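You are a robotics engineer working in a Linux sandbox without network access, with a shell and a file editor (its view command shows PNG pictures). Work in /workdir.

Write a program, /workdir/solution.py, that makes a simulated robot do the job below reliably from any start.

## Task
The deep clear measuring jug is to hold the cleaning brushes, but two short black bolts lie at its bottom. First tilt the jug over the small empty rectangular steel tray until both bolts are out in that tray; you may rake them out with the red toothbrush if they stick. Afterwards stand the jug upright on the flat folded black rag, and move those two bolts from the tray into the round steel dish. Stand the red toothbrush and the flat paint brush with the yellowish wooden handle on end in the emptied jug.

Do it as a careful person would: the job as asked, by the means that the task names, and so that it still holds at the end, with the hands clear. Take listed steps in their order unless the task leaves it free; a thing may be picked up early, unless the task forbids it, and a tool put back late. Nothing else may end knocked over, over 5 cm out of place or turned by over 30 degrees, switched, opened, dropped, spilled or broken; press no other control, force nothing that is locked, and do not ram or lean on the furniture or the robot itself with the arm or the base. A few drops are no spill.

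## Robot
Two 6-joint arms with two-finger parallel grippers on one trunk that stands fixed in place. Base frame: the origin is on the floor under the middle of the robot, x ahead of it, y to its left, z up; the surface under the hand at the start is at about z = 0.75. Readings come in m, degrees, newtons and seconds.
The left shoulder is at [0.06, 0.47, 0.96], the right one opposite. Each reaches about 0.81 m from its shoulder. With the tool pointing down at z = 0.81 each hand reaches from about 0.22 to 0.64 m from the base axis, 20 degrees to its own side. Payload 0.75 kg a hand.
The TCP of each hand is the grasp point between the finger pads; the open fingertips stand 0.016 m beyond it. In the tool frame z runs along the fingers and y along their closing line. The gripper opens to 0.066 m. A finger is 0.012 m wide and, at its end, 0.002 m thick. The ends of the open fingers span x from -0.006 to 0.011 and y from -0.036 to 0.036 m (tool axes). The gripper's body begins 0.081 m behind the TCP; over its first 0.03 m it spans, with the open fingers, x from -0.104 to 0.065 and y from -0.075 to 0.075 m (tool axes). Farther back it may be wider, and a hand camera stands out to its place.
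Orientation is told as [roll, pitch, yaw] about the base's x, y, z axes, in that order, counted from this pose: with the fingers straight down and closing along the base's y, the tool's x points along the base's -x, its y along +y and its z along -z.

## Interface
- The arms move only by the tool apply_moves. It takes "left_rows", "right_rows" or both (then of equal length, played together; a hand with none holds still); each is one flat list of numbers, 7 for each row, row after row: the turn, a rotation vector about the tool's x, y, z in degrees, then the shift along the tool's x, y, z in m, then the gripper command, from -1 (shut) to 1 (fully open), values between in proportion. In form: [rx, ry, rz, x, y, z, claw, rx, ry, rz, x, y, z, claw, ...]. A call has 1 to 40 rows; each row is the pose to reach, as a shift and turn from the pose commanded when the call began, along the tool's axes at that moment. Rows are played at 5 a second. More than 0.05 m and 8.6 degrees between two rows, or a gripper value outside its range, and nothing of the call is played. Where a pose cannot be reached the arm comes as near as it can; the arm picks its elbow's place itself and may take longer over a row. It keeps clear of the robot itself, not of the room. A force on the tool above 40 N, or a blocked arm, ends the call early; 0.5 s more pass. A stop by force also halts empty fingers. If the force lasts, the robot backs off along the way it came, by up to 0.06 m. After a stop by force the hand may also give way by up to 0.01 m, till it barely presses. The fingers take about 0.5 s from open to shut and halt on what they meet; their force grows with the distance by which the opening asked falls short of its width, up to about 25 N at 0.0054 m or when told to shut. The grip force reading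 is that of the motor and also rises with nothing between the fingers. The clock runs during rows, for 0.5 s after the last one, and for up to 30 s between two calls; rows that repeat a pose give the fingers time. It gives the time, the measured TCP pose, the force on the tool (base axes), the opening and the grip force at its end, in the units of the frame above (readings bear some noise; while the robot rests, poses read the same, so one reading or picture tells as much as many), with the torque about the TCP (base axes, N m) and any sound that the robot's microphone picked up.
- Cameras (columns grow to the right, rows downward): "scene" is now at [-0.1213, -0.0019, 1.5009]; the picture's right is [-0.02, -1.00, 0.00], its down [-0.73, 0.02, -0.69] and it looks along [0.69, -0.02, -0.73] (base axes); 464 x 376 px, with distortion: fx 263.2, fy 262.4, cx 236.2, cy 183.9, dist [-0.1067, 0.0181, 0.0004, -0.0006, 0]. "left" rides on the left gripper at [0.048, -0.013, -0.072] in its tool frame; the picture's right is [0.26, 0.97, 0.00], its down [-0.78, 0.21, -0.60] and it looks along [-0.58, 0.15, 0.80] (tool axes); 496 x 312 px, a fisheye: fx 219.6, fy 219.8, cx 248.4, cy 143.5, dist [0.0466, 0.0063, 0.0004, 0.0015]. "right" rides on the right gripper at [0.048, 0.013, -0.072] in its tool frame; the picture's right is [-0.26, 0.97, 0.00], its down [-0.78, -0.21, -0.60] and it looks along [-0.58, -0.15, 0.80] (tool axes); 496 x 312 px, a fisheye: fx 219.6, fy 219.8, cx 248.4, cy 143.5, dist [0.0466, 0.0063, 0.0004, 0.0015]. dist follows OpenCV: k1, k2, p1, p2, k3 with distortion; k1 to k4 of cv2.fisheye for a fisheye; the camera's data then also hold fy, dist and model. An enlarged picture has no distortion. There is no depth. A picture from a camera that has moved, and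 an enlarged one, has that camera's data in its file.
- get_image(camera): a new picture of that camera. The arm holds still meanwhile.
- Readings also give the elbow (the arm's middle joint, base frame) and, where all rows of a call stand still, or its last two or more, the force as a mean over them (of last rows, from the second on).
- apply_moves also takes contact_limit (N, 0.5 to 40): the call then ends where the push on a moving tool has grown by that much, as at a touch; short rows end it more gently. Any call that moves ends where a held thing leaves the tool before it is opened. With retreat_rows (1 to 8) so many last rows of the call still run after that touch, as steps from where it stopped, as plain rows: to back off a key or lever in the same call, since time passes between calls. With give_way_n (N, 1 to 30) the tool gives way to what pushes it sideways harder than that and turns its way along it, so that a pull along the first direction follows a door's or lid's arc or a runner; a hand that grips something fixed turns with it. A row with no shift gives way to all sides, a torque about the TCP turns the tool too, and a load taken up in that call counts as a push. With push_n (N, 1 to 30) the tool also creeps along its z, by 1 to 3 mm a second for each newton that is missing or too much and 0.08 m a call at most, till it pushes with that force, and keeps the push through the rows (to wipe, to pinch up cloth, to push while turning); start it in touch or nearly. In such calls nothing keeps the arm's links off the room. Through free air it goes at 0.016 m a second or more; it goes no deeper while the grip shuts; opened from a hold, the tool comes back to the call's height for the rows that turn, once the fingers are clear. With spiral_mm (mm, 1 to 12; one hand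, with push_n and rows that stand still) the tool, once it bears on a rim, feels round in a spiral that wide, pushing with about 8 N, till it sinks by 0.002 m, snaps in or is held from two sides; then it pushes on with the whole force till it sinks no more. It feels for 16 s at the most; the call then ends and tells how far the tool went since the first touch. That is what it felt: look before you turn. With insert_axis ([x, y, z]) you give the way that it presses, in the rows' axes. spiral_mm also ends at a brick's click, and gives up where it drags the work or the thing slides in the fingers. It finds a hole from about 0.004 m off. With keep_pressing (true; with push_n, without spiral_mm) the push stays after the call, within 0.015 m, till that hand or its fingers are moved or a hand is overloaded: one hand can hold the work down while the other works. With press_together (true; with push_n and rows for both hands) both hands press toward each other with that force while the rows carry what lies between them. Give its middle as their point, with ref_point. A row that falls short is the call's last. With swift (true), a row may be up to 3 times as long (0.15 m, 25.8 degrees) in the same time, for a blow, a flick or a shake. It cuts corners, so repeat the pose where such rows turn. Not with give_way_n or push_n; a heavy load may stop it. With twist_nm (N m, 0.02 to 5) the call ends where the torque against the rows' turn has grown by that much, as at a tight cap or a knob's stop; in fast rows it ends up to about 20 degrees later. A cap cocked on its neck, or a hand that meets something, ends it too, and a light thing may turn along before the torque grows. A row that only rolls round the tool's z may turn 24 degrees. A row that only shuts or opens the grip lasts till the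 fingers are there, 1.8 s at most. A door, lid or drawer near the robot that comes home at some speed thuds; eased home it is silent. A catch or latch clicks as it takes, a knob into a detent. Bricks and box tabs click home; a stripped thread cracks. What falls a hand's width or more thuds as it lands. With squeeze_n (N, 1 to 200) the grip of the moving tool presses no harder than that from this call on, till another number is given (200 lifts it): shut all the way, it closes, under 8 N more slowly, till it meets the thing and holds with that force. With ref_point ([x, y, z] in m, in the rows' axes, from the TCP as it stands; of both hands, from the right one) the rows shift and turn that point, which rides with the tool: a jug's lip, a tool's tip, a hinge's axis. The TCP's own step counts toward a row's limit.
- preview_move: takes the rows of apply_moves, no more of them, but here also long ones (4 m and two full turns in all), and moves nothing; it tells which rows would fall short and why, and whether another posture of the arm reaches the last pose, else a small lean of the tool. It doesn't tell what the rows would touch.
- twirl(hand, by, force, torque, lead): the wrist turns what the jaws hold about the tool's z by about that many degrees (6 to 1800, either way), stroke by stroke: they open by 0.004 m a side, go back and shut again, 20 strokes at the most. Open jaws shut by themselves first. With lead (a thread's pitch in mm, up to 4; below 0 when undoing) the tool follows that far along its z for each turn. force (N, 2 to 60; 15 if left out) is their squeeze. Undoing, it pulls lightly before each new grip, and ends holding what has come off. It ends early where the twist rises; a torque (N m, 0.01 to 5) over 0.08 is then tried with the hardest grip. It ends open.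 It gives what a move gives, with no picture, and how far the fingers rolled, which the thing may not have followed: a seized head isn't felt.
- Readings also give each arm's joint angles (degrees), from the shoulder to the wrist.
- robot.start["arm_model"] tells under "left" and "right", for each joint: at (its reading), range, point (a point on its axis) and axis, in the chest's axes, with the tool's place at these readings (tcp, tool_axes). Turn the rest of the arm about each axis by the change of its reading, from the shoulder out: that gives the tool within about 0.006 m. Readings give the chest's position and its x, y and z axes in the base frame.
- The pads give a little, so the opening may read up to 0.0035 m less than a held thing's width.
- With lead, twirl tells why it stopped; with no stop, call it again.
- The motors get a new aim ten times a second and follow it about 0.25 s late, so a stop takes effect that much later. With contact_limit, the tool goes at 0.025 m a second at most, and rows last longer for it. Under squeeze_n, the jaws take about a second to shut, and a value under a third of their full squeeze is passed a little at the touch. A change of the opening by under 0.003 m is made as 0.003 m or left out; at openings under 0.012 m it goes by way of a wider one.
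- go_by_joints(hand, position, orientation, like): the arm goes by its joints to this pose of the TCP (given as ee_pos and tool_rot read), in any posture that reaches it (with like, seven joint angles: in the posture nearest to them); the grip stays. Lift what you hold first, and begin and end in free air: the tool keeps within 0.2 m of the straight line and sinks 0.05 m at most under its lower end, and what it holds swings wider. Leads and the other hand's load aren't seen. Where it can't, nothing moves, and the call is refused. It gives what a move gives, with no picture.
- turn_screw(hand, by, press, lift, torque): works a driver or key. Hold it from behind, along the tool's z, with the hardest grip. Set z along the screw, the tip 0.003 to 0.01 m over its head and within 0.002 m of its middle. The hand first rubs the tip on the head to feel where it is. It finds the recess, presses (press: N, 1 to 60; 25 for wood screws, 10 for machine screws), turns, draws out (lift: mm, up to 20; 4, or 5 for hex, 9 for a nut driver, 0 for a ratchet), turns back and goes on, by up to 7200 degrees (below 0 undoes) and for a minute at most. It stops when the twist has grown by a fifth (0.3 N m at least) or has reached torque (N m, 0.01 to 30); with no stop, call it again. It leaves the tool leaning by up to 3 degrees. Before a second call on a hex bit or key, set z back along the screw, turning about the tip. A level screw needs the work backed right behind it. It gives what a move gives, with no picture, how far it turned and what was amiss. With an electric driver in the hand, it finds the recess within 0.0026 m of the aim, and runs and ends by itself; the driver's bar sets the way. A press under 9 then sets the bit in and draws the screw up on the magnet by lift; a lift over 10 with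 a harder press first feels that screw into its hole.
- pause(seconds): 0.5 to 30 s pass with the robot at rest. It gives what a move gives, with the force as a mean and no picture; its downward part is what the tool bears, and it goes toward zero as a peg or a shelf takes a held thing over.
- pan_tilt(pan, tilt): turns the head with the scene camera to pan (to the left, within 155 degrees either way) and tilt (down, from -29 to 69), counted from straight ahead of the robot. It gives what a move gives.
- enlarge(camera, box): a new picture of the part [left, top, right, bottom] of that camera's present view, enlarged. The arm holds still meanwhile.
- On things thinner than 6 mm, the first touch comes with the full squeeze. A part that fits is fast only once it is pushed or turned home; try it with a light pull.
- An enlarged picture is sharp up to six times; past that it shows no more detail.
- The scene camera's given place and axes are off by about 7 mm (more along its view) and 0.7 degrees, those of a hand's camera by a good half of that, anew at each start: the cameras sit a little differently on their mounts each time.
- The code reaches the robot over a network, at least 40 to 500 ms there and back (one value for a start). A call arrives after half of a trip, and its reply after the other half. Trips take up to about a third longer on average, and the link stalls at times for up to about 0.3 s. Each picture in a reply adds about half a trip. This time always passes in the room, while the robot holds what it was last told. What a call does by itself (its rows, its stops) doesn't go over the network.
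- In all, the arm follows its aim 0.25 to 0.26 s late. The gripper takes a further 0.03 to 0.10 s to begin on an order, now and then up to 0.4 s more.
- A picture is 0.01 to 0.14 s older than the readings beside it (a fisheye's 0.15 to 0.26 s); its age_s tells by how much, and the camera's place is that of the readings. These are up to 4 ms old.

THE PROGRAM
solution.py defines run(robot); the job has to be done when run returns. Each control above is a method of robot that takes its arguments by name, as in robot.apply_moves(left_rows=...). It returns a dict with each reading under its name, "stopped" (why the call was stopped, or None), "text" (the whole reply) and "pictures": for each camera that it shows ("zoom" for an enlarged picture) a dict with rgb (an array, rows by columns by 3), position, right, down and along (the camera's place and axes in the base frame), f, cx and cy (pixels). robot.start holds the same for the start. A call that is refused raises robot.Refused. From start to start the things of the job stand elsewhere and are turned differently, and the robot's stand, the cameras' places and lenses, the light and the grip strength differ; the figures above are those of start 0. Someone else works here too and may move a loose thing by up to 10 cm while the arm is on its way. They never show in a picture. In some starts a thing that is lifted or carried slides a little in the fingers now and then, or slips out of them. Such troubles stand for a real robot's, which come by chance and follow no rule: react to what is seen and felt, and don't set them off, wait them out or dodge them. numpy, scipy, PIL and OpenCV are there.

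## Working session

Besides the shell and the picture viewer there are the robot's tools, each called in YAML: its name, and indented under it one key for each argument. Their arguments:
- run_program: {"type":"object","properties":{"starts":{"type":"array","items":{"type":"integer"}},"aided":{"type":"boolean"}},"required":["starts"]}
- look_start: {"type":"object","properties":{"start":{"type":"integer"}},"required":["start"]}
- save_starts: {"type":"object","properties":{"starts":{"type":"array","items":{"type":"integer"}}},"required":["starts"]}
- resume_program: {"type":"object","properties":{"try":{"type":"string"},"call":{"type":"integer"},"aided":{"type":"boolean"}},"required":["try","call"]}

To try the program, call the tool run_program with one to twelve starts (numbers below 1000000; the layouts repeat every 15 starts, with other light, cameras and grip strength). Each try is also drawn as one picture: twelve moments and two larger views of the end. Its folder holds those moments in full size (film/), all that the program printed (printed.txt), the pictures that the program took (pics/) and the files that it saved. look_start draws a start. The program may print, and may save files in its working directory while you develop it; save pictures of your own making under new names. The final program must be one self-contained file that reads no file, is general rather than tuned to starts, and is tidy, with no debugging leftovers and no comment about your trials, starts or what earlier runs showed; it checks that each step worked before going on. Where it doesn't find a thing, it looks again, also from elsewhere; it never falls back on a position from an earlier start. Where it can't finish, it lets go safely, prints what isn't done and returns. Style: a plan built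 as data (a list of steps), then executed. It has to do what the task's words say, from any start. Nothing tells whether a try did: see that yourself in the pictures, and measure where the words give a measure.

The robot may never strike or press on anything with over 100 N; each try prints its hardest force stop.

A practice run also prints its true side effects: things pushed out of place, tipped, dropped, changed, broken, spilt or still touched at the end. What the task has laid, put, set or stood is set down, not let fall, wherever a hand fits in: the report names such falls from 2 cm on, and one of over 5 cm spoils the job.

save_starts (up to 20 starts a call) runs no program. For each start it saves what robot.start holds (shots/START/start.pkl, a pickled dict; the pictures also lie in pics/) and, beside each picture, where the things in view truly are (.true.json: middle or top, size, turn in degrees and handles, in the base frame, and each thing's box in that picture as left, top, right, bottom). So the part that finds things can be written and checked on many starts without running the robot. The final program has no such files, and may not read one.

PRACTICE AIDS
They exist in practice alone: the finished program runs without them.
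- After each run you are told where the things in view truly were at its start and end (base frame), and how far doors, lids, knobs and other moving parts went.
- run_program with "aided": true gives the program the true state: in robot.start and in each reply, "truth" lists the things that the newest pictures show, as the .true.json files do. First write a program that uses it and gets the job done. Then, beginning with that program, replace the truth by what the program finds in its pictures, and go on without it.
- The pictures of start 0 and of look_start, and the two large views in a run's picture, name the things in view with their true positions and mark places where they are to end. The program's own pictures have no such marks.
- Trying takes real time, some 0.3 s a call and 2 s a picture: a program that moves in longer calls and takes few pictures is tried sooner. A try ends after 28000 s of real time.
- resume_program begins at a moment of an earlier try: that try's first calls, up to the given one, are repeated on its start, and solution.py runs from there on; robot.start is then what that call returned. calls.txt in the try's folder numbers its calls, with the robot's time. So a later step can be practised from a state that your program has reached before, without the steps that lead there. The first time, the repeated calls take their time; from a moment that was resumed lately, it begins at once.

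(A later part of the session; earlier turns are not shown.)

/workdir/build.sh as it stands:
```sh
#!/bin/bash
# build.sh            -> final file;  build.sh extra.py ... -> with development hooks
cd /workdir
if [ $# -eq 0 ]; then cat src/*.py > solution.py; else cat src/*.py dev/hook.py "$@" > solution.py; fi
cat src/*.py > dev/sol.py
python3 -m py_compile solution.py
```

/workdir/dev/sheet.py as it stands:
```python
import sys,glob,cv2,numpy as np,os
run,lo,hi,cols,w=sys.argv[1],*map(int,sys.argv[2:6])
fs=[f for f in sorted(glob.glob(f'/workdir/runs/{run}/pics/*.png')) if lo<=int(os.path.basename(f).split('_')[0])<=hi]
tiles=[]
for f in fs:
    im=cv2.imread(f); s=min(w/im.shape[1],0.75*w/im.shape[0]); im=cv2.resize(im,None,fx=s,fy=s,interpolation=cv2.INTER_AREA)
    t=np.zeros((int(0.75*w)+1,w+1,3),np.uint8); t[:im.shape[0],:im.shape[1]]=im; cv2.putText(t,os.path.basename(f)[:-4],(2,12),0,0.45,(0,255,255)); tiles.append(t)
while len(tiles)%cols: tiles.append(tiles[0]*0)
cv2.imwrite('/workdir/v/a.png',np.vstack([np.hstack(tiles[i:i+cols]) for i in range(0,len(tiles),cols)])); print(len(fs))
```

```bash
cd /workdir; sed -n '/stand_brush paint/,$p' runs/048_start323/out.txt | cut -c1-190 | head -70; ./build.sh && python3 dev/lint.py; md5sum solution.py; diff solution_045.py solution.py
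```

```text
unused def run
twice []
2004 lines
61e906c5e59bbee8ba307e28b3ec6e10  solution.py
1483,1484c1483,1488
<     def room(self, without):
<         others = [(name, pose) for name, pose in self.things.items() if name not in (without, "jug")]
---
>     def room(self, without, give=0.0):
>         """The room round all things but one, after the tray has given way to that one by so much."""
>         things = dict(self.things)
>         if give:
>             things["tray"] = things["tray"].shifted(give * heading(bearing(things["tray"].p - things[without].p)))
>         others = [(name, pose) for name, pose in things.items() if name not in (without, "jug")]
1793c1797
<         """The rated holds with which a thing can be taken where it lies."""
---
>         """The rated holds with which a thing can be taken. For a brush, the fingers may have to nudge the tray."""
1795c1799,1802
<         rated = rated_holds(self.rig.arms.values(), name, here, self.bench.room(name), shape=bare)
---
>         for give in (0.0, 0.005, 0.01, 0.016, 0.024) if name in BRUSHES else (0.0,):
>             rated = rated_holds(self.rig.arms.values(), name, here, self.bench.room(name, give), shape=bare)
>             if any(hold not in self.failed for _, hold in rated):
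>                 break
```

```bash
cd /workdir && ls runs | tail -4; ls runs/048_start323 runs/047_start323 2>/dev/null; grep -n "" runs/048_start323/out.txt | sed -n '/stand_brush/,$p' | cut -c1-190 | head -60
```

```text
045_start323
045_start324
046_start323
048_start323
runs/048_start323:
calls.txt
film
film.png
log.pkl
out.txt
pics
printed.txt
solution.py
```

```bash
cd /workdir && sed -n '/toothbrush stands/,$p' runs/048_start323/out.txt | cut -c1-190 | head -64
```

```text
The toothbrush stands True
> locate jug paint brush
  #45 t=695.9 l n=17 p=[0.261 0.63  1.098] z=[-0. -0. -1.] q=[-39. -19. 102.  -0.  96.  -6.] w=0.066 gf=0.0 F=[-6.2, -5.9, -8.7] stops so far: 1, the hardest at 40 N
> finds_again jug
   spot jug 1 (0.290,0.170,0.756 yaw 130 tilt 0) 0.67
> finds_again paint brush
   spot paint brush 1 (0.254,-0.387,0.750 yaw -91 tilt 0) 0.77
> fetch paint brush
   holds paint brush 9 [(-1.6, 'r', 2.64), (-1.6, 'r', 2.64), (-3.2, 'r', 4.640000000000001)]
> take paint brush
  #48 t=709.3 r n=3 p=[ 0.261 -0.631  1.104] z=[-0.01  0.01 -1.  ] q=[-39. -18. 101.   0.  97.  -3.] w=0.0298 gf=0.1 F=[-1.4, 1.0, -2.0] stops so far: 1, the hardest at 40 N
  #49 t=714.5 r n=22 p=[ 0.27  -0.368  0.814] z=[-0.13  0.01 -0.99] q=[ 23.   4. 140.   5.  42. -70.] w=0.0298 gf=0.0 F=[3.0, 1.3, 7.4] stops so far: 1, the hardest at 40 N
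> finds_again paint brush
   spot paint brush 2 (0.255,-0.386,0.750 yaw -90 tilt 0) 0.84
  #52 t=718.2 r n=4 p=[ 0.261 -0.367  0.802] z=[-0.14  0.   -0.99] q=[ 24.   6. 142.   6.  39. -70.] w=0.0298 gf=0.0 F=[4.4, 0.3, 7.5] stops so far: 1, the hardest at 40 N
> finds_again paint brush
   spot paint brush 2 (0.254,-0.386,0.750 yaw -91 tilt 0) 0.91
  #55 t=721.6 r n=4 p=[ 0.259 -0.367  0.782] z=[-0.14 -0.01 -0.99] q=[ 24.  10. 143.   6.  34. -70.] w=0.0298 gf=0.0 F=[4.0, 3.0, 7.5] stops so far: 1, the hardest at 40 N
  #56 t=724.0 r n=8 p=[ 0.254 -0.367  0.77 ] z=[-0.14 -0.   -0.99] q=[ 24.  12. 144.   7.  31. -71.] w=0.0279 gf=0.1 F=[-3.9, 0.6, 24.9] stops so far: 1, the hardest at 40 N
  #57 t=725.5 r n=4 p=[ 0.254 -0.367  0.77 ] z=[-0.15  0.   -0.99] q=[ 24.  12. 144.   7.  31. -72.] w=0.0288 gf=0.1 F=[-12.5, -1.8, 9.4] stops so far: 1, the hardest at 40 N
  #58 t=727.0 r n=3 p=[ 0.256 -0.367  0.77 ] z=[-0.14  0.   -0.99] q=[ 24.  12. 144.   7.  31. -71.] w=0.0208 gf=29.1 F=[-7.1, -1.4, 5.1] stops so far: 1, the hardest at 40 N
      truly [0.256, -0.386, 0.754] -91.0 tilt 0 believed (0.256,-0.387,0.750 yaw -91 tilt 0)
  #59 t=730.8 r n=8 p=[ 0.247 -0.355  0.772] z=[-0.14 -0.   -0.99] q=[ 28.  12. 144.   7.  31. -68.] w=0.0208 gf=29.2 F=[9.9, 2.7, -8.0] stops so far: 1, the hardest at 40 N
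      truly [0.248, -0.374, 0.757] -90.0 tilt 1 believed (0.247,-0.375,0.753 yaw -91 tilt 0)
  #60 t=733.6 r n=10 p=[ 0.348 -0.355  0.816] z=[-0.15  0.   -0.99] q=[ 20.  15. 123.   4.  50. -72.] w=0.0208 gf=29.2 F=[-13.1, -3.6, 0.8] stops so far: 1, the hardest at 40 N
      truly [0.349, -0.374, 0.801] -91.0 tilt 1 believed (0.348,-0.374,0.796 yaw -92 tilt 0)
> check_hold
> put
> bring
  #61 t=737.6 r n=16 p=[ 0.385 -0.099  0.814] z=[-0.06 -0.15 -0.99] q=[  50.   44.   71.   -3.   73. -109.] w=0.0208 gf=28.8 F=[-8.6, -11.0, 3.7] stops so far: 1, the hardest at 40 N
      truly [0.404, -0.108, 0.8] -20.0 tilt 1 believed (0.403,-0.105,0.794 yaw -21 tilt 1)
> check_hold
  #62 t=739.4 r n=5 p=[ 0.382 -0.092  0.814] z=[-0.05 -0.13 -0.99] q=[  50.   44.   71.   -3.   72. -109.] w=0.0208 gf=29.2 F=[12.4, 14.2, -5.6] stops so far: 1, the hardest at 40 N
      truly [0.402, -0.101, 0.8] -19.0 tilt 1 believed (0.401,-0.098,0.794 yaw -20 tilt 0)
  #63 t=741.5 r n=7 p=[ 0.383 -0.091  0.785] z=[-0.04 -0.13 -0.99] q=[  50.   46.   72.   -3.   68. -109.] w=0.0208 gf=28.7 F=[4.2, 3.7, 4.6] stops so far: 1, the hardest at 40 N
      truly [0.402, -0.1, 0.77] -19.0 tilt 0 believed (0.401,-0.097,0.765 yaw -20 tilt 1)
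  #64 t=742.6 r n=2 p=[ 0.382 -0.094  0.782] z=[-0.05 -0.13 -0.99] q=[  50.   46.   72.   -2.   68. -109.] w=0.0208 gf=29.2 F=[2.4, 3.5, 3.6] stops so far: 1, the hardest at 40 N
      truly [0.401, -0.102, 0.768] -19.0 tilt 0 believed (0.400,-0.100,0.762 yaw -20 tilt 0)
  #65 t=744.7 r n=7 p=[ 0.382 -0.096  0.771] z=[-0.05 -0.14 -0.99] q=[  50.   48.   72.   -3.   67. -109.] w=0.0208 gf=29.2 F=[-1.2, -1.7, 4.2] stops so far: 1, the hardest at 40 N
      truly [0.401, -0.104, 0.756] -19.0 tilt 1 believed (0.401,-0.102,0.751 yaw -20 tilt 0)
  #66 t=746.6 r n=3 p=[ 0.382 -0.096  0.771] z=[-0.05 -0.14 -0.99] q=[  50.   48.   73.   -3.   67. -109.] w=0.0298 gf=0.0 F=[-0.3, 0.9, 0.9] stops so far: 1, the hardest at 40 N
  #67 t=749.0 r n=8 p=[ 0.384 -0.089  0.814] z=[-0.06 -0.15 -0.99] q=[  50.   45.   69.   -2.   74. -109.] w=0.0298 gf=0.2 F=[-3.7, -4.5, -8.0] stops so far: 1, the hardest at 40 N
   holds paint brush 340 [(2.0, 'r', 0.0), (1.8, 'r', 0.2), (1.7, 'l', 0.0)]
> take paint brush
  #68 t=766.1 r n=31 p=[ 0.261 -0.632  1.101] z=[ 0. -0. -1.] q=[-39. -19. 102.   0.  96.  -4.] w=0.0298 gf=0.1 F=[-8.1, 7.5, -10.4] stops so far: 1, the hardest at 40 N
  #69 t=767.6 l n=3 p=[0.262 0.631 1.099] z=[-0.   -0.01 -1.  ] q=[-39. -18. 102.   0.  96.  -6.] w=0.0319 gf=0.2 F=[0.5, 1.8, 2.2] stops so far: 1, the hardest at 40 N
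  #70 t=773.2 l n=24 p=[ 0.32  -0.073  0.802] z=[ 0.6  -0.21 -0.77] q=[ 75.  49.  73. -49.  43.  85.] w=0.0319 gf=0.0 F=[0.8, -4.0, 5.6] stops so far: 1, the hardest at 40 N
> finds_again paint brush
   spot paint brush 2 (0.402,-0.105,0.750 yaw -18 tilt 0) 0.71
  #73 t=777.0 l n=4 p=[ 0.323 -0.08   0.793] z=[ 0.61 -0.2  -0.77] q=[ 75.  52.  69. -48.  44.  85.] w=0.0319 gf=0.0 F=[-4.0, 19.8, 4.2] stops so far: 1, the hardest at 40 N
> finds_again paint brush
   spot paint brush 2 (0.402,-0.104,0.750 yaw -19 tilt 0) 0.75
  #76 t=780.7 l n=4 p=[ 0.334 -0.082  0.777] z=[ 0.61 -0.2  -0.76] q=[ 74.  54.  67. -49.  43.  85.] w=0.0319 gf=0.1 F=[-5.5, 13.9, 6.0] stops so far: 1, the hardest at 40 N
  #77 t=783.0 l n=8 p=[ 0.34  -0.087  0.77 ] z=[ 0.61 -0.21 -0.76] q=[ 73.  56.  65. -49.  42.  84.] w=0.0323 gf=0.5 F=[-9.0, 19.2, 9.5] stops so far: 1, the hardest at 40 N
  #78 t=785.1 l n=7 p=[ 0.343 -0.085  0.77 ] z=[ 0.6  -0.21 -0.77] q=[ 73.  56.  65. -48.  43.  83.] w=0.0323 gf=0.2 F=[-1.9, 9.1, -0.5] stops so far: 1, the hardest at 40 N
  #79 t=786.6 l n=3 p=[ 0.344 -0.085  0.77 ] z=[ 0.61 -0.21 -0.77] q=[ 73.  56.  65. -48.  43.  83.] w=0.0153 gf=29.3 F=[-2.5, 4.5, 0.0] stops so far: 1, the hardest at 40 N
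      truly [0.402, -0.104, 0.754] -19.0 tilt 0 believed (0.402,-0.104,0.750 yaw -19 tilt 0)
  #80 t=788.6 l n=6 p=[ 0.344 -0.082  0.815] z=[ 0.6  -0.2  -0.77] q=[ 73.  51.  66. -45.  46.  78.] w=0.0153 gf=29.2 F=[1.6, -4.6, -8.3] stops so far: 1, the hardest at 40 N
      truly [0.402, -0.101, 0.799] -18.0 tilt 0 believed (0.402,-0.101,0.795 yaw -18 tilt 0)
> check_hold
< fetch paint brush cpu 29
> show_brush
  #81 t=794.4 l n=25 p=[0.31  0.115 1.077] z=[-0.28 -0.72 -0.64] q=[35.  3. 97. 51. 72. 88.] w=0.0153 gf=28.7 F=[4.1, -5.2, -1.6] stops so far: 1, the hardest at 40 N
      truly [0.307, 0.098, 1.018] -101.0 tilt 93 believed (0.302,0.097,1.016 yaw 58 tilt 90)
```

run_program:
  starts: [325,326,327,328,329,330,331,332,333,334,335,336]
  aided: false

```text
start 325: the program ran to its end; ended at 790 s after 319 calls; force stops 0; side effects: none; picture: runs/049_start325/film.png
truly, at the start (base frame, m): measuring jug middle [0.45, -0.115, 0.822], turned -90.0 degrees; small steel tray middle [0.43, -0.38, 0.766], turned -90.0 degrees; folded dark rag middle [0.336, 0.141, 0.757], turned -75.0 degrees; short bolt middle [0.45, -0.092, 0.759], turned -90.0 degrees; steel parts dish middle [0.744, -0.264, 0.771], turned -90.0 degrees; short bolt middle [0.45, -0.132, 0.759], turned -90.0 degrees; old toothbrush middle [0.292, -0.106, 0.757], turned -146.0 degrees; parts brush middle [0.28, -0.257, 0.754], turned -90.0 degrees; green cloth middle [0.437, -0.605, 0.762], its own corners [[0.346, -0.63, 0.751], [0.424, -0.682, 0.751], [0.491, -0.572, 0.751], [0.333, -0.575, 0.751]], 46% lying open
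truly, at the end (base frame, m): measuring jug middle [0.357, 0.086, 0.827], turned -10.0 degrees; small steel tray middle [0.43, -0.38, 0.766], turned -90.0 degrees; folded dark rag middle [0.336, 0.142, 0.757], turned -75.0 degrees; short bolt middle [0.733, -0.275, 0.769], turned 37.0 degrees; steel parts dish middle [0.744, -0.264, 0.771], turned -90.0 degrees; short bolt middle [0.727, -0.259, 0.769], turned -166.0 degrees; old toothbrush middle [0.322, 0.057, 0.84], turned 59.0 degrees; parts brush middle [0.324, 0.118, 0.832], turned -79.0 degrees; green cloth middle [0.437, -0.605, 0.762], its own corners [[0.346, -0.63, 0.751], [0.424, -0.682, 0.751], [0.491, -0.572, 0.751], [0.333, -0.575, 0.751]], 46% lying open; red screwdriver middle [0.527, 0.63, 0.77], turned -32.0 degrees; unwashed fork leg middle [0.283, -0.938, 0.772], turned -90.0 degrees; ratchet handle middle [0.579, 0.722, 0.804], turned -165.0 degrees; club hammer middle [0.662, 0.707, 0.789], turned -163.0 degrees
truly, parts that move: blow gun trigger turns from 0 (shut) to 20 (open) degrees: -0 at the start, -0 to -0 on the way, -0 at the end
The job is done.

start 326: the program ran to its end; ended at 1082 s after 415 calls; force stops 0; side effects: none; picture: runs/049_start326/film.png
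truly, at the start (base frame, m): measuring jug middle [0.45, 0.085, 0.822], turned -90.0 degrees; small steel tray middle [0.43, -0.18, 0.766], turned -90.0 degrees; folded dark rag middle [0.33, 0.436, 0.757], turned -80.0 degrees; short bolt middle [0.45, 0.107, 0.759], turned -90.0 degrees; steel parts dish middle [0.61, 0.06, 0.771], turned -92.0 degrees; old toothbrush middle [0.34, 0.008, 0.757], turned -90.0 degrees; parts brush middle [0.268, 0.023, 0.754], turned 130.0 degrees
truly, at the end (base frame, m): measuring jug middle [0.345, 0.37, 0.827], turned -39.0 degrees; small steel tray middle [0.43, -0.18, 0.766], turned -90.0 degrees; folded dark rag middle [0.33, 0.436, 0.757], turned -80.0 degrees; short bolt middle [0.604, 0.07, 0.769], turned -20.0 degrees; steel parts dish middle [0.61, 0.06, 0.771], turned -92.0 degrees; short bolt middle [0.61, 0.042, 0.769], turned 107.0 degrees; old toothbrush middle [0.315, 0.347, 0.84], turned 59.0 degrees; parts brush middle [0.361, 0.397, 0.832], turned -149.0 degrees; unwashed fork leg middle [0.283, -0.738, 0.772], turned -90.0 degrees; fork inner tube middle [0.372, -0.79, 0.762], turned 0.0 degrees; fork inner tube middle [0.412, -0.79, 0.762], turned 0.0 degrees; fork spring middle [0.457, -0.8, 0.758], turned 0.0 degrees; green cloth middle [0.437, -0.406, 0.762], its own corners [[0.346, -0.43, 0.751], [0.424, -0.482, 0.751], [0.491, -0.372, 0.751], [0.333, -0.375, 0.751]], 46% lying open; fork spring middle [0.485, -0.8, 0.758], turned 0.0 degrees
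While trying to move the second bolt into the dish: the right arm was stopped: stopped in row 21 (right hand): the held thing left the tool; the commanded pose is now the measured one.
While trying to stand the toothbrush in the jug: the left arm was stopped: stopped in row 6 (left hand): the held thing left the tool; the commanded pose is now the measured one.
The job is done.

start 327: the program ran to its end; ended at 730 s after 320 calls; force stops 0; side effects: none; picture: runs/049_start327/film.png
truly, at the start (base frame, m): measuring jug middle [0.45, -0.065, 0.822], turned -90.0 degrees; small steel tray middle [0.43, -0.33, 0.766], turned -90.0 degrees; folded dark rag middle [0.361, 0.134, 0.757], turned 179.0 degrees; short bolt middle [0.45, -0.042, 0.759], turned -90.0 degrees; steel parts dish middle [0.62, -0.09, 0.771], turned -169.0 degrees; old toothbrush middle [0.295, -0.047, 0.757], turned 132.0 degrees; parts brush middle [0.28, -0.207, 0.754], turned -90.0 degrees
truly, at the end (base frame, m): measuring jug middle [0.295, 0.13, 0.827], turned -149.0 degrees; small steel tray middle [0.43, -0.33, 0.766], turned -90.0 degrees; folded dark rag middle [0.362, 0.135, 0.757], turned 179.0 degrees; short bolt middle [0.625, -0.104, 0.769], turned -144.0 degrees; steel parts dish middle [0.62, -0.09, 0.771], turned -169.0 degrees; short bolt middle [0.624, -0.089, 0.769], turned 20.0 degrees; old toothbrush middle [0.3, 0.107, 0.836], turned 109.0 degrees; parts brush middle [0.341, 0.128, 0.832], turned 165.0 degrees; green cloth middle [0.437, -0.555, 0.762], its own corners [[0.346, -0.58, 0.751], [0.424, -0.632, 0.751], [0.491, -0.522, 0.751], [0.333, -0.525, 0.751]], 46% lying open; unwashed fork leg middle [0.283, -0.888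, 0.772], turned -90.0 degrees; red screwdriver middle [0.527, 0.68, 0.77], turned -32.0 degrees
While trying to stand the paint brush in the jug: the fingers missed the paint brush.
The job is done.

start 328: the program ran to its end; ended at 726 s after 303 calls; force stops 0; side effects: none; picture: runs/049_start328/film.png
truly, at the start (base frame, m): measuring jug middle [0.45, -0.115, 0.822], turned -90.0 degrees; small steel tray middle [0.43, -0.38, 0.766], turned -90.0 degrees; folded dark rag middle [0.399, 0.237, 0.757], turned -109.0 degrees; short bolt middle [0.45, -0.092, 0.759], turned -90.0 degrees; steel parts dish middle [0.715, -0.173, 0.771], turned -26.0 degrees; old toothbrush middle [0.292, -0.109, 0.757], turned 166.0 degrees; parts brush middle [0.28, -0.257, 0.754], turned -90.0 degrees
truly, at the end (base frame, m): measuring jug middle [0.381, 0.174, 0.827], turned -59.0 degrees; small steel tray middle [0.43, -0.38, 0.766], turned -90.0 degrees; folded dark rag middle [0.4, 0.238, 0.757], turned -109.0 degrees; short bolt middle [0.699, -0.188, 0.769], turned -167.0 degrees; steel parts dish middle [0.715, -0.173, 0.771], turned -26.0 degrees; short bolt middle [0.701, -0.176, 0.769], turned -155.0 degrees; old toothbrush middle [0.367, 0.146, 0.838], turned 87.0 degrees; parts brush middle [0.408, 0.185, 0.832], turned -180.0 degrees; green cloth middle [0.437, -0.605, 0.762], its own corners [[0.346, -0.63, 0.751], [0.424, -0.682, 0.751], [0.491, -0.572, 0.751], [0.333, -0.575, 0.751]], 46% lying open; red screwdriver middle [0.527, 0.63, 0.77], turned -32.0 degrees; unwashed fork leg middle [0.283, -0.938, 0.772], turned -90.0 degrees
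truly, parts that move: blow gun trigger turns from 0 (shut) to 20 (open) degrees: -0 at the start, -0 to -0 on the way, -0 at the end
The job is done.

start 329: the program ran to its end; ended at 792 s after 289 calls; force stops 0; side effects: none; picture: runs/049_start329/film.png
truly, at the start (base frame, m): measuring jug middle [0.45, -0.015, 0.822], turned -90.0 degrees; small steel tray middle [0.43, -0.28, 0.766], turned -90.0 degrees; folded dark rag middle [0.445, 0.23, 0.757], turned -87.0 degrees; steel parts dish middle [0.629, -0.037, 0.771], turned 3.0 degrees; old toothbrush middle [0.34, -0.092, 0.757], turned -90.0 degrees; parts brush middle [0.287, -0.087, 0.754], turned -83.0 degrees
truly, at the end (base frame, m): measuring jug middle [0.454, 0.166, 0.827], turned -60.0 degrees; small steel tray middle [0.43, -0.28, 0.766], turned -90.0 degrees; folded dark rag middle [0.445, 0.23, 0.757], turned -87.0 degrees; short bolt middle [0.606, -0.019, 0.769], turned -143.0 degrees; steel parts dish middle [0.629, -0.037, 0.771], turned 3.0 degrees; short bolt middle [0.619, -0.059, 0.769], turned -150.0 degrees; old toothbrush middle [0.426, 0.146, 0.84], turned 61.0 degrees; parts brush middle [0.484, 0.191, 0.833], turned -155.0 degrees; unwashed fork leg middle [0.283, -0.838, 0.772], turned -90.0 degrees; green cloth middle [0.437, -0.506, 0.762], its own corners [[0.346, -0.53, 0.751], [0.424, -0.582, 0.751], [0.491, -0.472, 0.751], [0.333, -0.475, 0.751]], 46% lying open; red screwdriver middle [0.527, 0.73, 0.77], turned -32.0 degrees; fork inner tube middle [0.372, -0.89, 0.762], turned 0.0 degrees
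truly, parts that move: blow gun trigger turns from 0 (shut) to 20 (open) degrees: -0 at the start, -0 to -0 on the way, -0 at the end
The job is done.

start 330: the program ran to its end; ended at 835 s after 318 calls; force stops 0; side effects: none; picture: runs/049_start330/film.png
truly, at the start (base frame, m): measuring jug middle [0.45, -0.115, 0.822], turned -90.0 degrees; small steel tray middle [0.43, -0.38, 0.766], turned -90.0 degrees; folded dark rag middle [0.397, 0.259, 0.757], turned -101.0 degrees; short bolt middle [0.45, -0.093, 0.759], turned -90.0 degrees; steel parts dish middle [0.725, -0.239, 0.771], turned -97.0 degrees; old toothbrush middle [0.34, -0.192, 0.757], turned -90.0 degrees; parts brush middle [0.27, -0.205, 0.754], turned -125.0 degrees
truly, at the end (base frame, m): measuring jug middle [0.392, 0.197, 0.827], turned -59.0 degrees; small steel tray middle [0.43, -0.38, 0.766], turned -90.0 degrees; folded dark rag middle [0.396, 0.26, 0.757], turned -101.0 degrees; short bolt middle [0.707, -0.236, 0.769], turned -129.0 degrees; steel parts dish middle [0.725, -0.239, 0.771], turned -97.0 degrees; short bolt middle [0.712, -0.253, 0.769], turned 37.0 degrees; old toothbrush middle [0.366, 0.177, 0.84], turned 60.0 degrees; parts brush middle [0.413, 0.227, 0.832], turned -149.0 degrees; green cloth middle [0.437, -0.606, 0.762], its own corners [[0.346, -0.63, 0.751], [0.424, -0.682, 0.751], [0.491, -0.572, 0.751], [0.333, -0.575, 0.751]], 46% lying open; red screwdriver middle [0.527, 0.63, 0.77], turned -32.0 degrees; ratchet handle middle [0.579, 0.722, 0.804], turned -165.0 degrees; unwashed fork leg middle [0.283, -0.938, 0.772], turned -90.0 degrees; club hammer middle [0.662, 0.707, 0.789], turned -163.0 degrees
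truly, parts that move: blow gun trigger turns from 0 (shut) to 20 (open) degrees: -0 at the start, -0 to -0 on the way, -0 at the end
The job is done.

start 331: the program ran to its end; ended at 1014 s after 453 calls; force stops 0; side effects: none; picture: runs/049_start331/film.png
truly, at the start (base frame, m): measuring jug middle [0.45, -0.015, 0.822], turned -90.0 degrees; small steel tray middle [0.43, -0.28, 0.766], turned -90.0 degrees; folded dark rag middle [0.349, 0.315, 0.757], turned -55.0 degrees; steel parts dish middle [0.631, -0.041, 0.771], turned 134.0 degrees; old toothbrush middle [0.283, 0.012, 0.757], turned 150.0 degrees; parts brush middle [0.256, -0.165, 0.754], turned -112.0 degrees
truly, at the end (base frame, m): measuring jug middle [0.396, 0.266, 0.827], turned -1.0 degrees; small steel tray middle [0.434, -0.275, 0.766], turned -90.0 degrees; folded dark rag middle [0.346, 0.314, 0.757], turned -55.0 degrees; short bolt middle [0.615, -0.053, 0.769], turned 54.0 degrees; steel parts dish middle [0.631, -0.041, 0.771], turned 134.0 degrees; short bolt middle [0.627, -0.048, 0.769], turned 70.0 degrees; old toothbrush middle [0.371, 0.235, 0.839], turned 75.0 degrees; parts brush middle [0.405, 0.292, 0.832], turned -134.0 degrees; unwashed fork leg middle [0.283, -0.838, 0.772], turned -90.0 degrees; green cloth middle [0.437, -0.506, 0.762], its own corners [[0.346, -0.53, 0.751], [0.424, -0.582, 0.751], [0.491, -0.472, 0.751], [0.333, -0.475, 0.751]], 46% lying open; red screwdriver middle [0.527, 0.73, 0.77], turned -32.0 degrees; fork inner tube middle [0.372, -0.89, 0.762], turned 0.0 degrees
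truly, parts that move: blow gun trigger turns from 0 (shut) to 20 (open) degrees: -0 at the start, -0 to -0 on the way, -0 at the end; blue pliers handle turns from 0 (shut) to 30 (open) degrees: 0 at the start, 0 to 0 on the way, 0 at the end
While trying to move the second bolt into the dish: no hand can take the bolt where it lies.
While trying to move the second bolt into the dish: no bolt is left to be seen.
The job is done.

start 332: the program ran to its end; ended at 661 s after 305 calls; force stops 0; side effects: none; picture: runs/049_start332/film.png
truly, at the start (base frame, m): measuring jug middle [0.45, -0.115, 0.822], turned -90.0 degrees; small steel tray middle [0.43, -0.38, 0.766], turned -90.0 degrees; folded dark rag middle [0.362, 0.16, 0.757], turned 18.0 degrees; short bolt middle [0.45, -0.093, 0.759], turned -90.0 degrees; steel parts dish middle [0.713, -0.179, 0.771], turned -47.0 degrees; short bolt middle [0.45, -0.133, 0.759], turned -90.0 degrees; old toothbrush middle [0.34, -0.192, 0.757], turned -90.0 degrees; parts brush middle [0.28, -0.257, 0.754], turned -90.0 degrees; green cloth middle [0.437, -0.606, 0.762], its own corners [[0.346, -0.63, 0.751], [0.424, -0.682, 0.751], [0.491, -0.572, 0.751], [0.333, -0.575, 0.751]], 46% lying open
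truly, at the end (base frame, m): measuring jug middle [0.419, 0.169, 0.827], turned -60.0 degrees; small steel tray middle [0.43, -0.38, 0.766], turned -90.0 degrees; folded dark rag middle [0.362, 0.161, 0.757], turned 18.0 degrees; short bolt middle [0.697, -0.194, 0.769], turned -156.0 degrees; steel parts dish middle [0.713, -0.179, 0.771], turned -47.0 degrees; short bolt middle [0.729, -0.163, 0.769], turned 45.0 degrees; old toothbrush middle [0.394, 0.149, 0.84], turned 61.0 degrees; parts brush middle [0.439, 0.203, 0.833], turned -145.0 degrees; green cloth middle [0.437, -0.606, 0.762], its own corners [[0.346, -0.63, 0.751], [0.424, -0.682, 0.751], [0.491, -0.572, 0.751], [0.333, -0.575, 0.751]], 46% lying open; red screwdriver middle [0.527, 0.63, 0.77], turned -32.0 degrees; unwashed fork leg middle [0.283, -0.938, 0.772], turned -90.0 degrees; ratchet handle middle [0.579, 0.722, 0.804], turned -165.0 degrees
truly, parts that move: blow gun trigger turns from 0 (shut) to 20 (open) degrees: -0 at the start, -0 to -0 on the way, -0 at the end
The job is done.

start 333: the program ran to its end; ended at 753 s after 325 calls; force stops 0; side effects: none; picture: runs/049_start333/film.png
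truly, at the start (base frame, m): measuring jug middle [0.45, -0.015, 0.822], turned -90.0 degrees; small steel tray middle [0.43, -0.28, 0.766], turned -90.0 degrees; folded dark rag middle [0.349, 0.338, 0.757], turned -61.0 degrees; steel parts dish middle [0.711, -0.215, 0.771], turned -90.0 degrees; old toothbrush middle [0.281, -0.036, 0.757], turned -125.0 degrees; parts brush middle [0.239, -0.225, 0.754], turned -89.0 degrees
truly, at the end (base frame, m): measuring jug middle [0.387, 0.29, 0.827], turned -1.0 degrees; small steel tray middle [0.43, -0.28, 0.766], turned -90.0 degrees; folded dark rag middle [0.347, 0.338, 0.757], turned -61.0 degrees; short bolt middle [0.703, -0.234, 0.769], turned -163.0 degrees; steel parts dish middle [0.711, -0.215, 0.771], turned -90.0 degrees; short bolt middle [0.694, -0.214, 0.769], turned 24.0 degrees; old toothbrush middle [0.361, 0.257, 0.84], turned 77.0 degrees; parts brush middle [0.395, 0.316, 0.832], turned -135.0 degrees; unwashed fork leg middle [0.283, -0.838, 0.772], turned -90.0 degrees; green cloth middle [0.437, -0.505, 0.762], its own corners [[0.346, -0.53, 0.751], [0.424, -0.582, 0.751], [0.491, -0.472, 0.751], [0.333, -0.475, 0.751]], 46% lying open; red screwdriver middle [0.527, 0.73, 0.77], turned -32.0 degrees; fork inner tube middle [0.373, -0.89, 0.762], turned 0.0 degrees
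truly, parts that move: blue pliers handle turns from 0 (shut) to 30 (open) degrees: 0 at the start, 0 to 0 on the way, 0 at the end
The job is done.

start 334: the program ran to its end; ended at 986 s after 360 calls; force stops 0; side effects: none; picture: runs/049_start334/film.png
truly, at the start (base frame, m): measuring jug middle [0.45, -0.015, 0.822], turned -90.0 degrees; small steel tray middle [0.43, -0.28, 0.766], turned -90.0 degrees; folded dark rag middle [0.36, 0.291, 0.757], turned -129.0 degrees; steel parts dish middle [0.631, -0.071, 0.771], turned 11.0 degrees; old toothbrush middle [0.291, 0.008, 0.757], turned 141.0 degrees; parts brush middle [0.279, -0.106, 0.754], turned -155.0 degrees
truly, at the end (base frame, m): measuring jug middle [0.329, 0.241, 0.827], turned -40.0 degrees; small steel tray middle [0.43, -0.28, 0.766], turned -90.0 degrees; folded dark rag middle [0.36, 0.292, 0.757], turned -129.0 degrees; short bolt middle [0.616, -0.062, 0.769], turned -166.0 degrees; steel parts dish middle [0.631, -0.071, 0.771], turned 11.0 degrees; short bolt middle [0.619, -0.094, 0.769], turned -152.0 degrees; old toothbrush middle [0.298, 0.217, 0.84], turned 60.0 degrees; parts brush middle [0.345, 0.27, 0.832], turned -149.0 degrees; unwashed fork leg middle [0.283, -0.838, 0.772], turned -90.0 degrees; green cloth middle [0.437, -0.505, 0.762], its own corners [[0.346, -0.53, 0.751], [0.424, -0.582, 0.751], [0.491, -0.472, 0.751], [0.333, -0.475, 0.751]], 46% lying open; red screwdriver middle [0.527, 0.73, 0.77], turned -32.0 degrees; fork inner tube middle [0.373, -0.89, 0.762], turned 0.0 degrees
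While trying to stand the paint brush in the jug: the right arm was stopped: stopped in row 8 (right hand): the held thing left the tool; the commanded pose is now the measured one.
The job is done.

start 335: the program ran to its end; ended at 990 s after 353 calls; force stops 0; side effects: none; picture: runs/049_start335/film.png
truly, at the start (base frame, m): measuring jug middle [0.45, -0.015, 0.822], turned -90.0 degrees; small steel tray middle [0.43, -0.28, 0.766], turned -90.0 degrees; folded dark rag middle [0.343, 0.282, 0.757], turned 167.0 degrees; steel parts dish middle [0.642, -0.065, 0.771], turned -93.0 degrees; old toothbrush middle [0.295, 0.038, 0.757], turned 0.0 degrees; parts brush middle [0.276, -0.117, 0.754], turned 176.0 degrees
truly, at the end (base frame, m): measuring jug middle [0.302, 0.297, 0.827], turned 1.0 degrees; small steel tray middle [0.43, -0.28, 0.766], turned -90.0 degrees; folded dark rag middle [0.343, 0.282, 0.757], turned 167.0 degrees; short bolt middle [0.634, -0.072, 0.769], turned 39.0 degrees; steel parts dish middle [0.642, -0.065, 0.771], turned -93.0 degrees; old toothbrush middle [0.279, 0.259, 0.84], turned 78.0 degrees; parts brush middle [0.321, 0.3, 0.832], turned -177.0 degrees; unwashed fork leg middle [0.283, -0.838, 0.772], turned -90.0 degrees; green cloth middle [0.437, -0.505, 0.762], its own corners [[0.346, -0.53, 0.751], [0.424, -0.582, 0.751], [0.491, -0.472, 0.751], [0.333, -0.475, 0.751]], 46% lying open; red screwdriver middle [0.527, 0.73, 0.77], turned -32.0 degrees; fork inner tube middle [0.373, -0.89, 0.762], turned 0.0 degrees
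truly, parts that move: blow gun trigger turns from 0 (shut) to 20 (open) degrees: -0 at the start, -0 to -0 on the way, -0 at the end
The job is done.

start 336: the program ran to its end; ended at 902 s after 352 calls; force stops 0; side effects: none; picture: runs/049_start336/film.png
truly, at the start (base frame, m): measuring jug middle [0.45, -0.015, 0.822], turned -90.0 degrees; small steel tray middle [0.47, -0.266, 0.766], turned 177.0 degrees; folded dark rag middle [0.353, 0.28, 0.757], turned -33.0 degrees; short bolt middle [0.45, 0.008, 0.759], turned -90.0 degrees; steel parts dish middle [0.707, -0.151, 0.771], turned -125.0 degrees; old toothbrush middle [0.34, -0.091, 0.757], turned -90.0 degrees; parts brush middle [0.276, -0.107, 0.754], turned 90.0 degrees
truly, at the end (base frame, m): measuring jug middle [0.4, 0.23, 0.827], turned -88.0 degrees; small steel tray middle [0.47, -0.266, 0.766], turned 177.0 degrees; folded dark rag middle [0.353, 0.28, 0.757], turned -33.0 degrees; short bolt middle [0.704, -0.175, 0.769], turned -179.0 degrees; steel parts dish middle [0.707, -0.151, 0.771], turned -125.0 degrees; short bolt middle [0.69, -0.137, 0.769], turned -140.0 degrees; old toothbrush middle [0.381, 0.212, 0.84], turned 59.0 degrees; parts brush middle [0.427, 0.263, 0.832], turned -150.0 degrees; unwashed fork leg middle [0.283, -0.838, 0.772], turned -90.0 degrees; green cloth middle [0.437, -0.505, 0.762], its own corners [[0.346, -0.53, 0.751], [0.424, -0.582, 0.751], [0.491, -0.472, 0.751], [0.333, -0.475, 0.751]], 46% lying open; red screwdriver middle [0.527, 0.73, 0.77], turned -32.0 degrees; fork inner tube middle [0.373, -0.89, 0.762], turned 0.0 degrees
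truly, parts that move: blow gun trigger turns from 0 (shut) to 20 (open) degrees: -0 at the start, -0 to -0 on the way, -0 at the end
The job is done.
```

View /workdir/runs/049_start335/film.png

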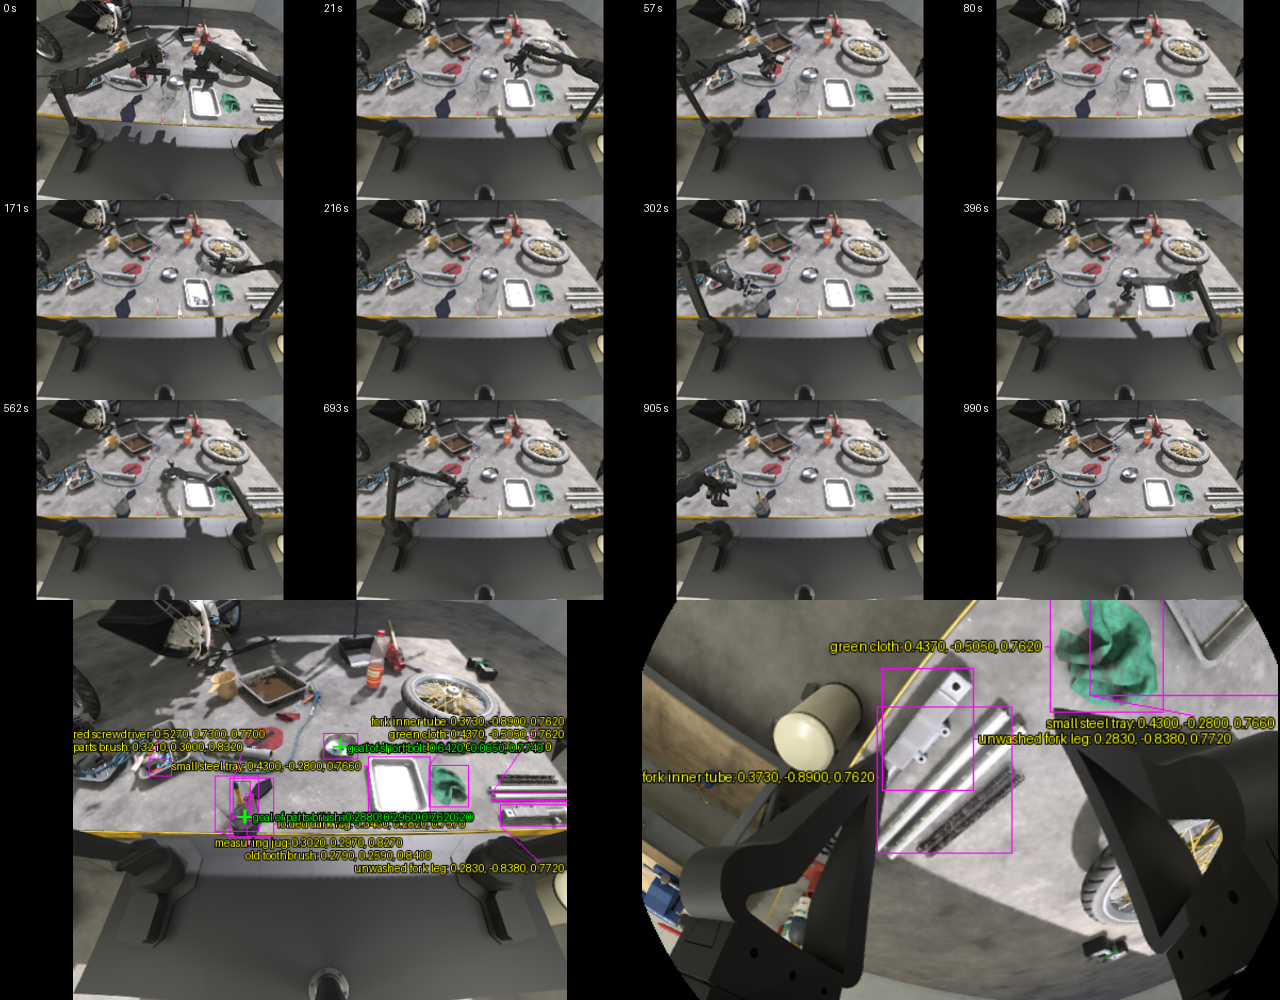

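```bash
cd /workdir/dev; ls ../runs/049_start335/pics | grep png | tail -22 | tr '\n' ' '; python3 sheet.py 049_start335 360 420 6 300
```

```text
360_zoom.png 368_zoom.png 369_zoom.png 373_zoom.png 375_zoom.png 376_zoom.png 377_zoom.png 380_zoom.png 381_zoom.png 382_zoom.png 383_zoom.png 385_zoom.png 387_zoom.png 388_zoom.png 389_zoom.png 390_zoom.png 393_zoom.png 394_zoom.png 396_zoom.png 398_zoom.png 399_zoom.png 401_zoom.png 22
```

View /workdir/v/a.png

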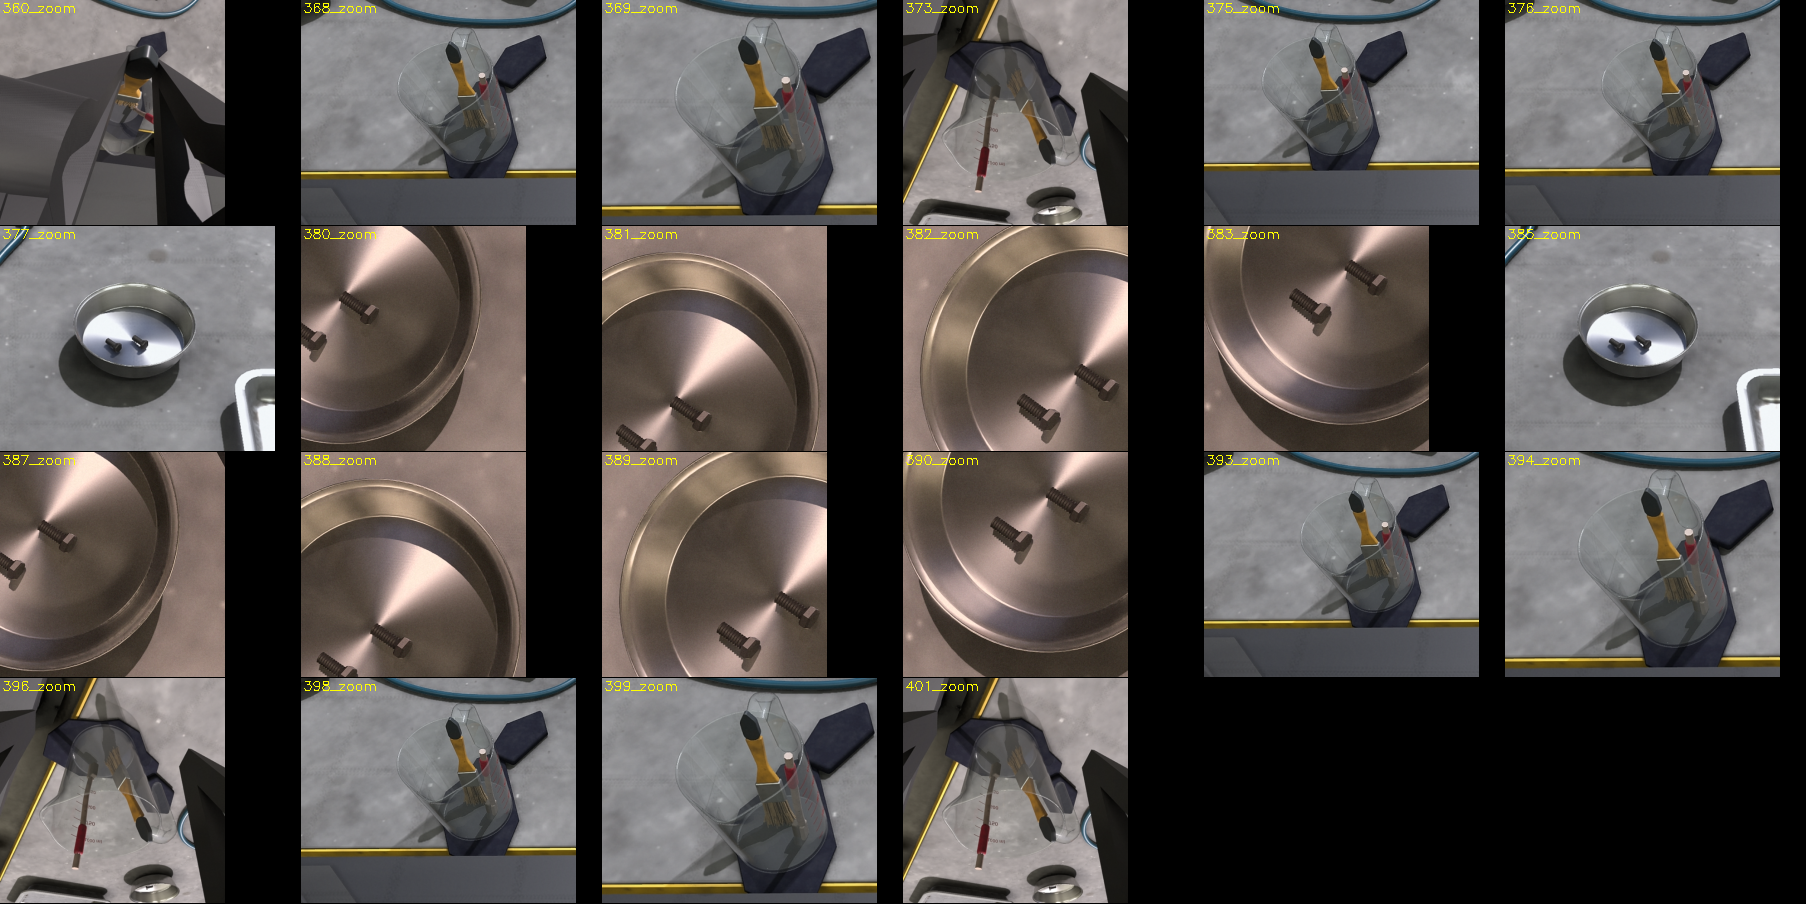

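```bash
cd /workdir/dev && python3 sheet.py 049_start331 165 400 12 150
```

```text
91
```

View /workdir/v/a.png

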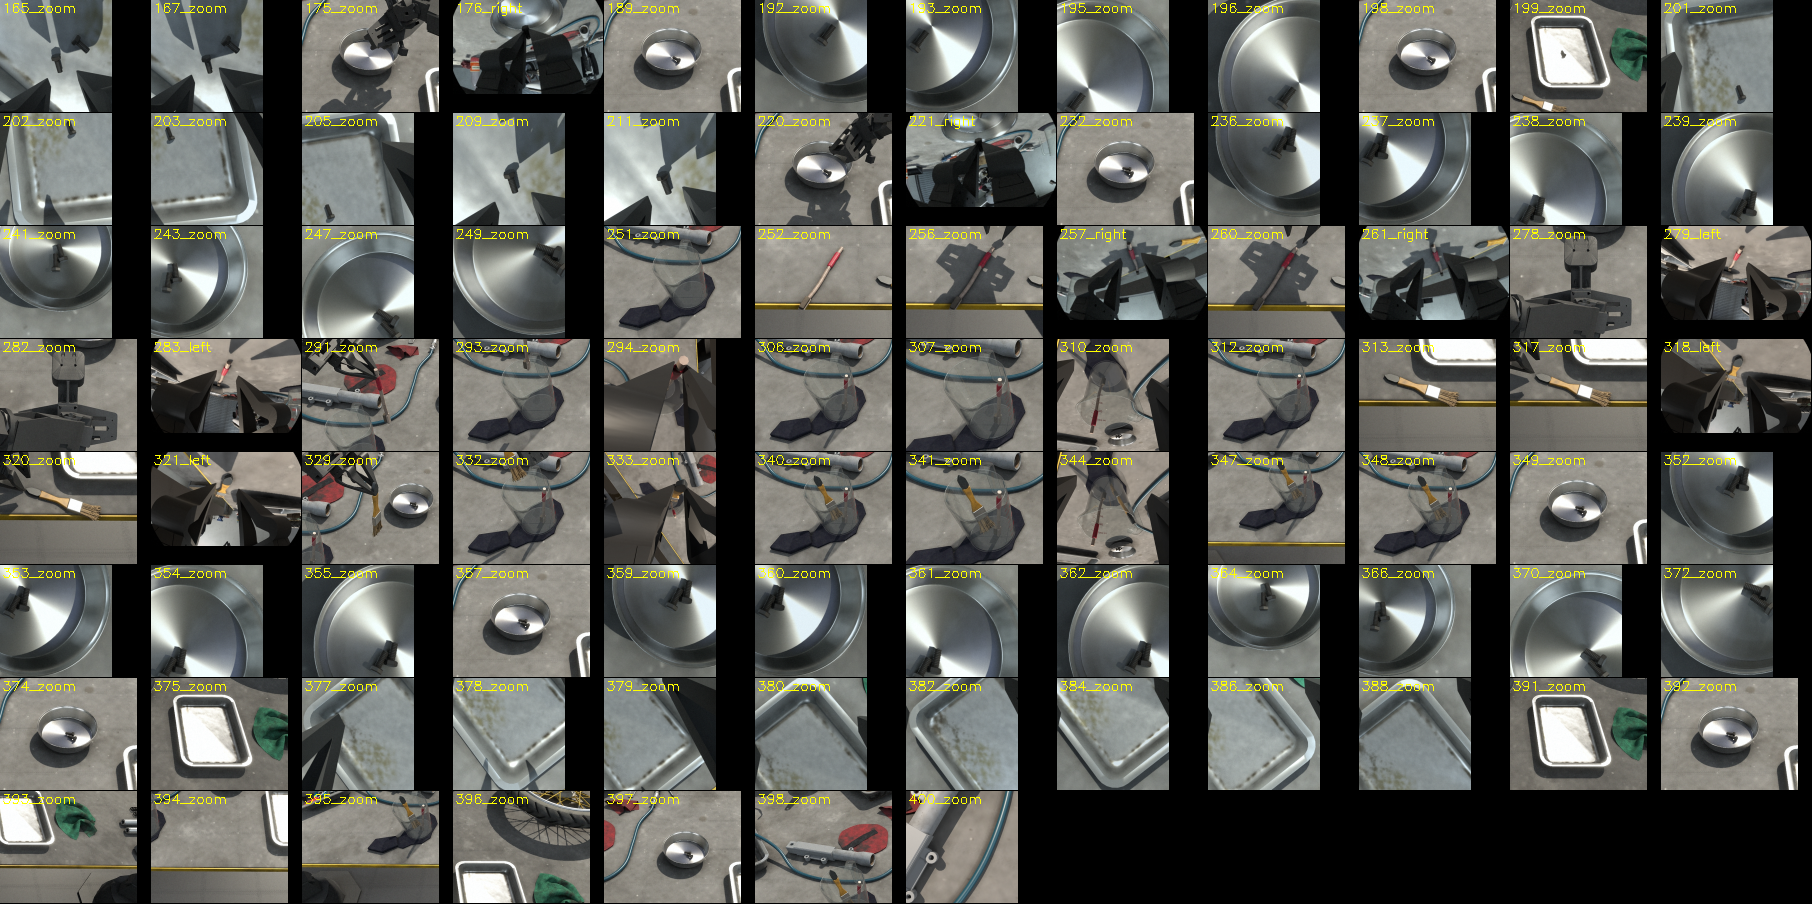

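```bash
cd /workdir/dev && python3 sheet.py 049_start331 399 520 9 200
```

```text
64
```

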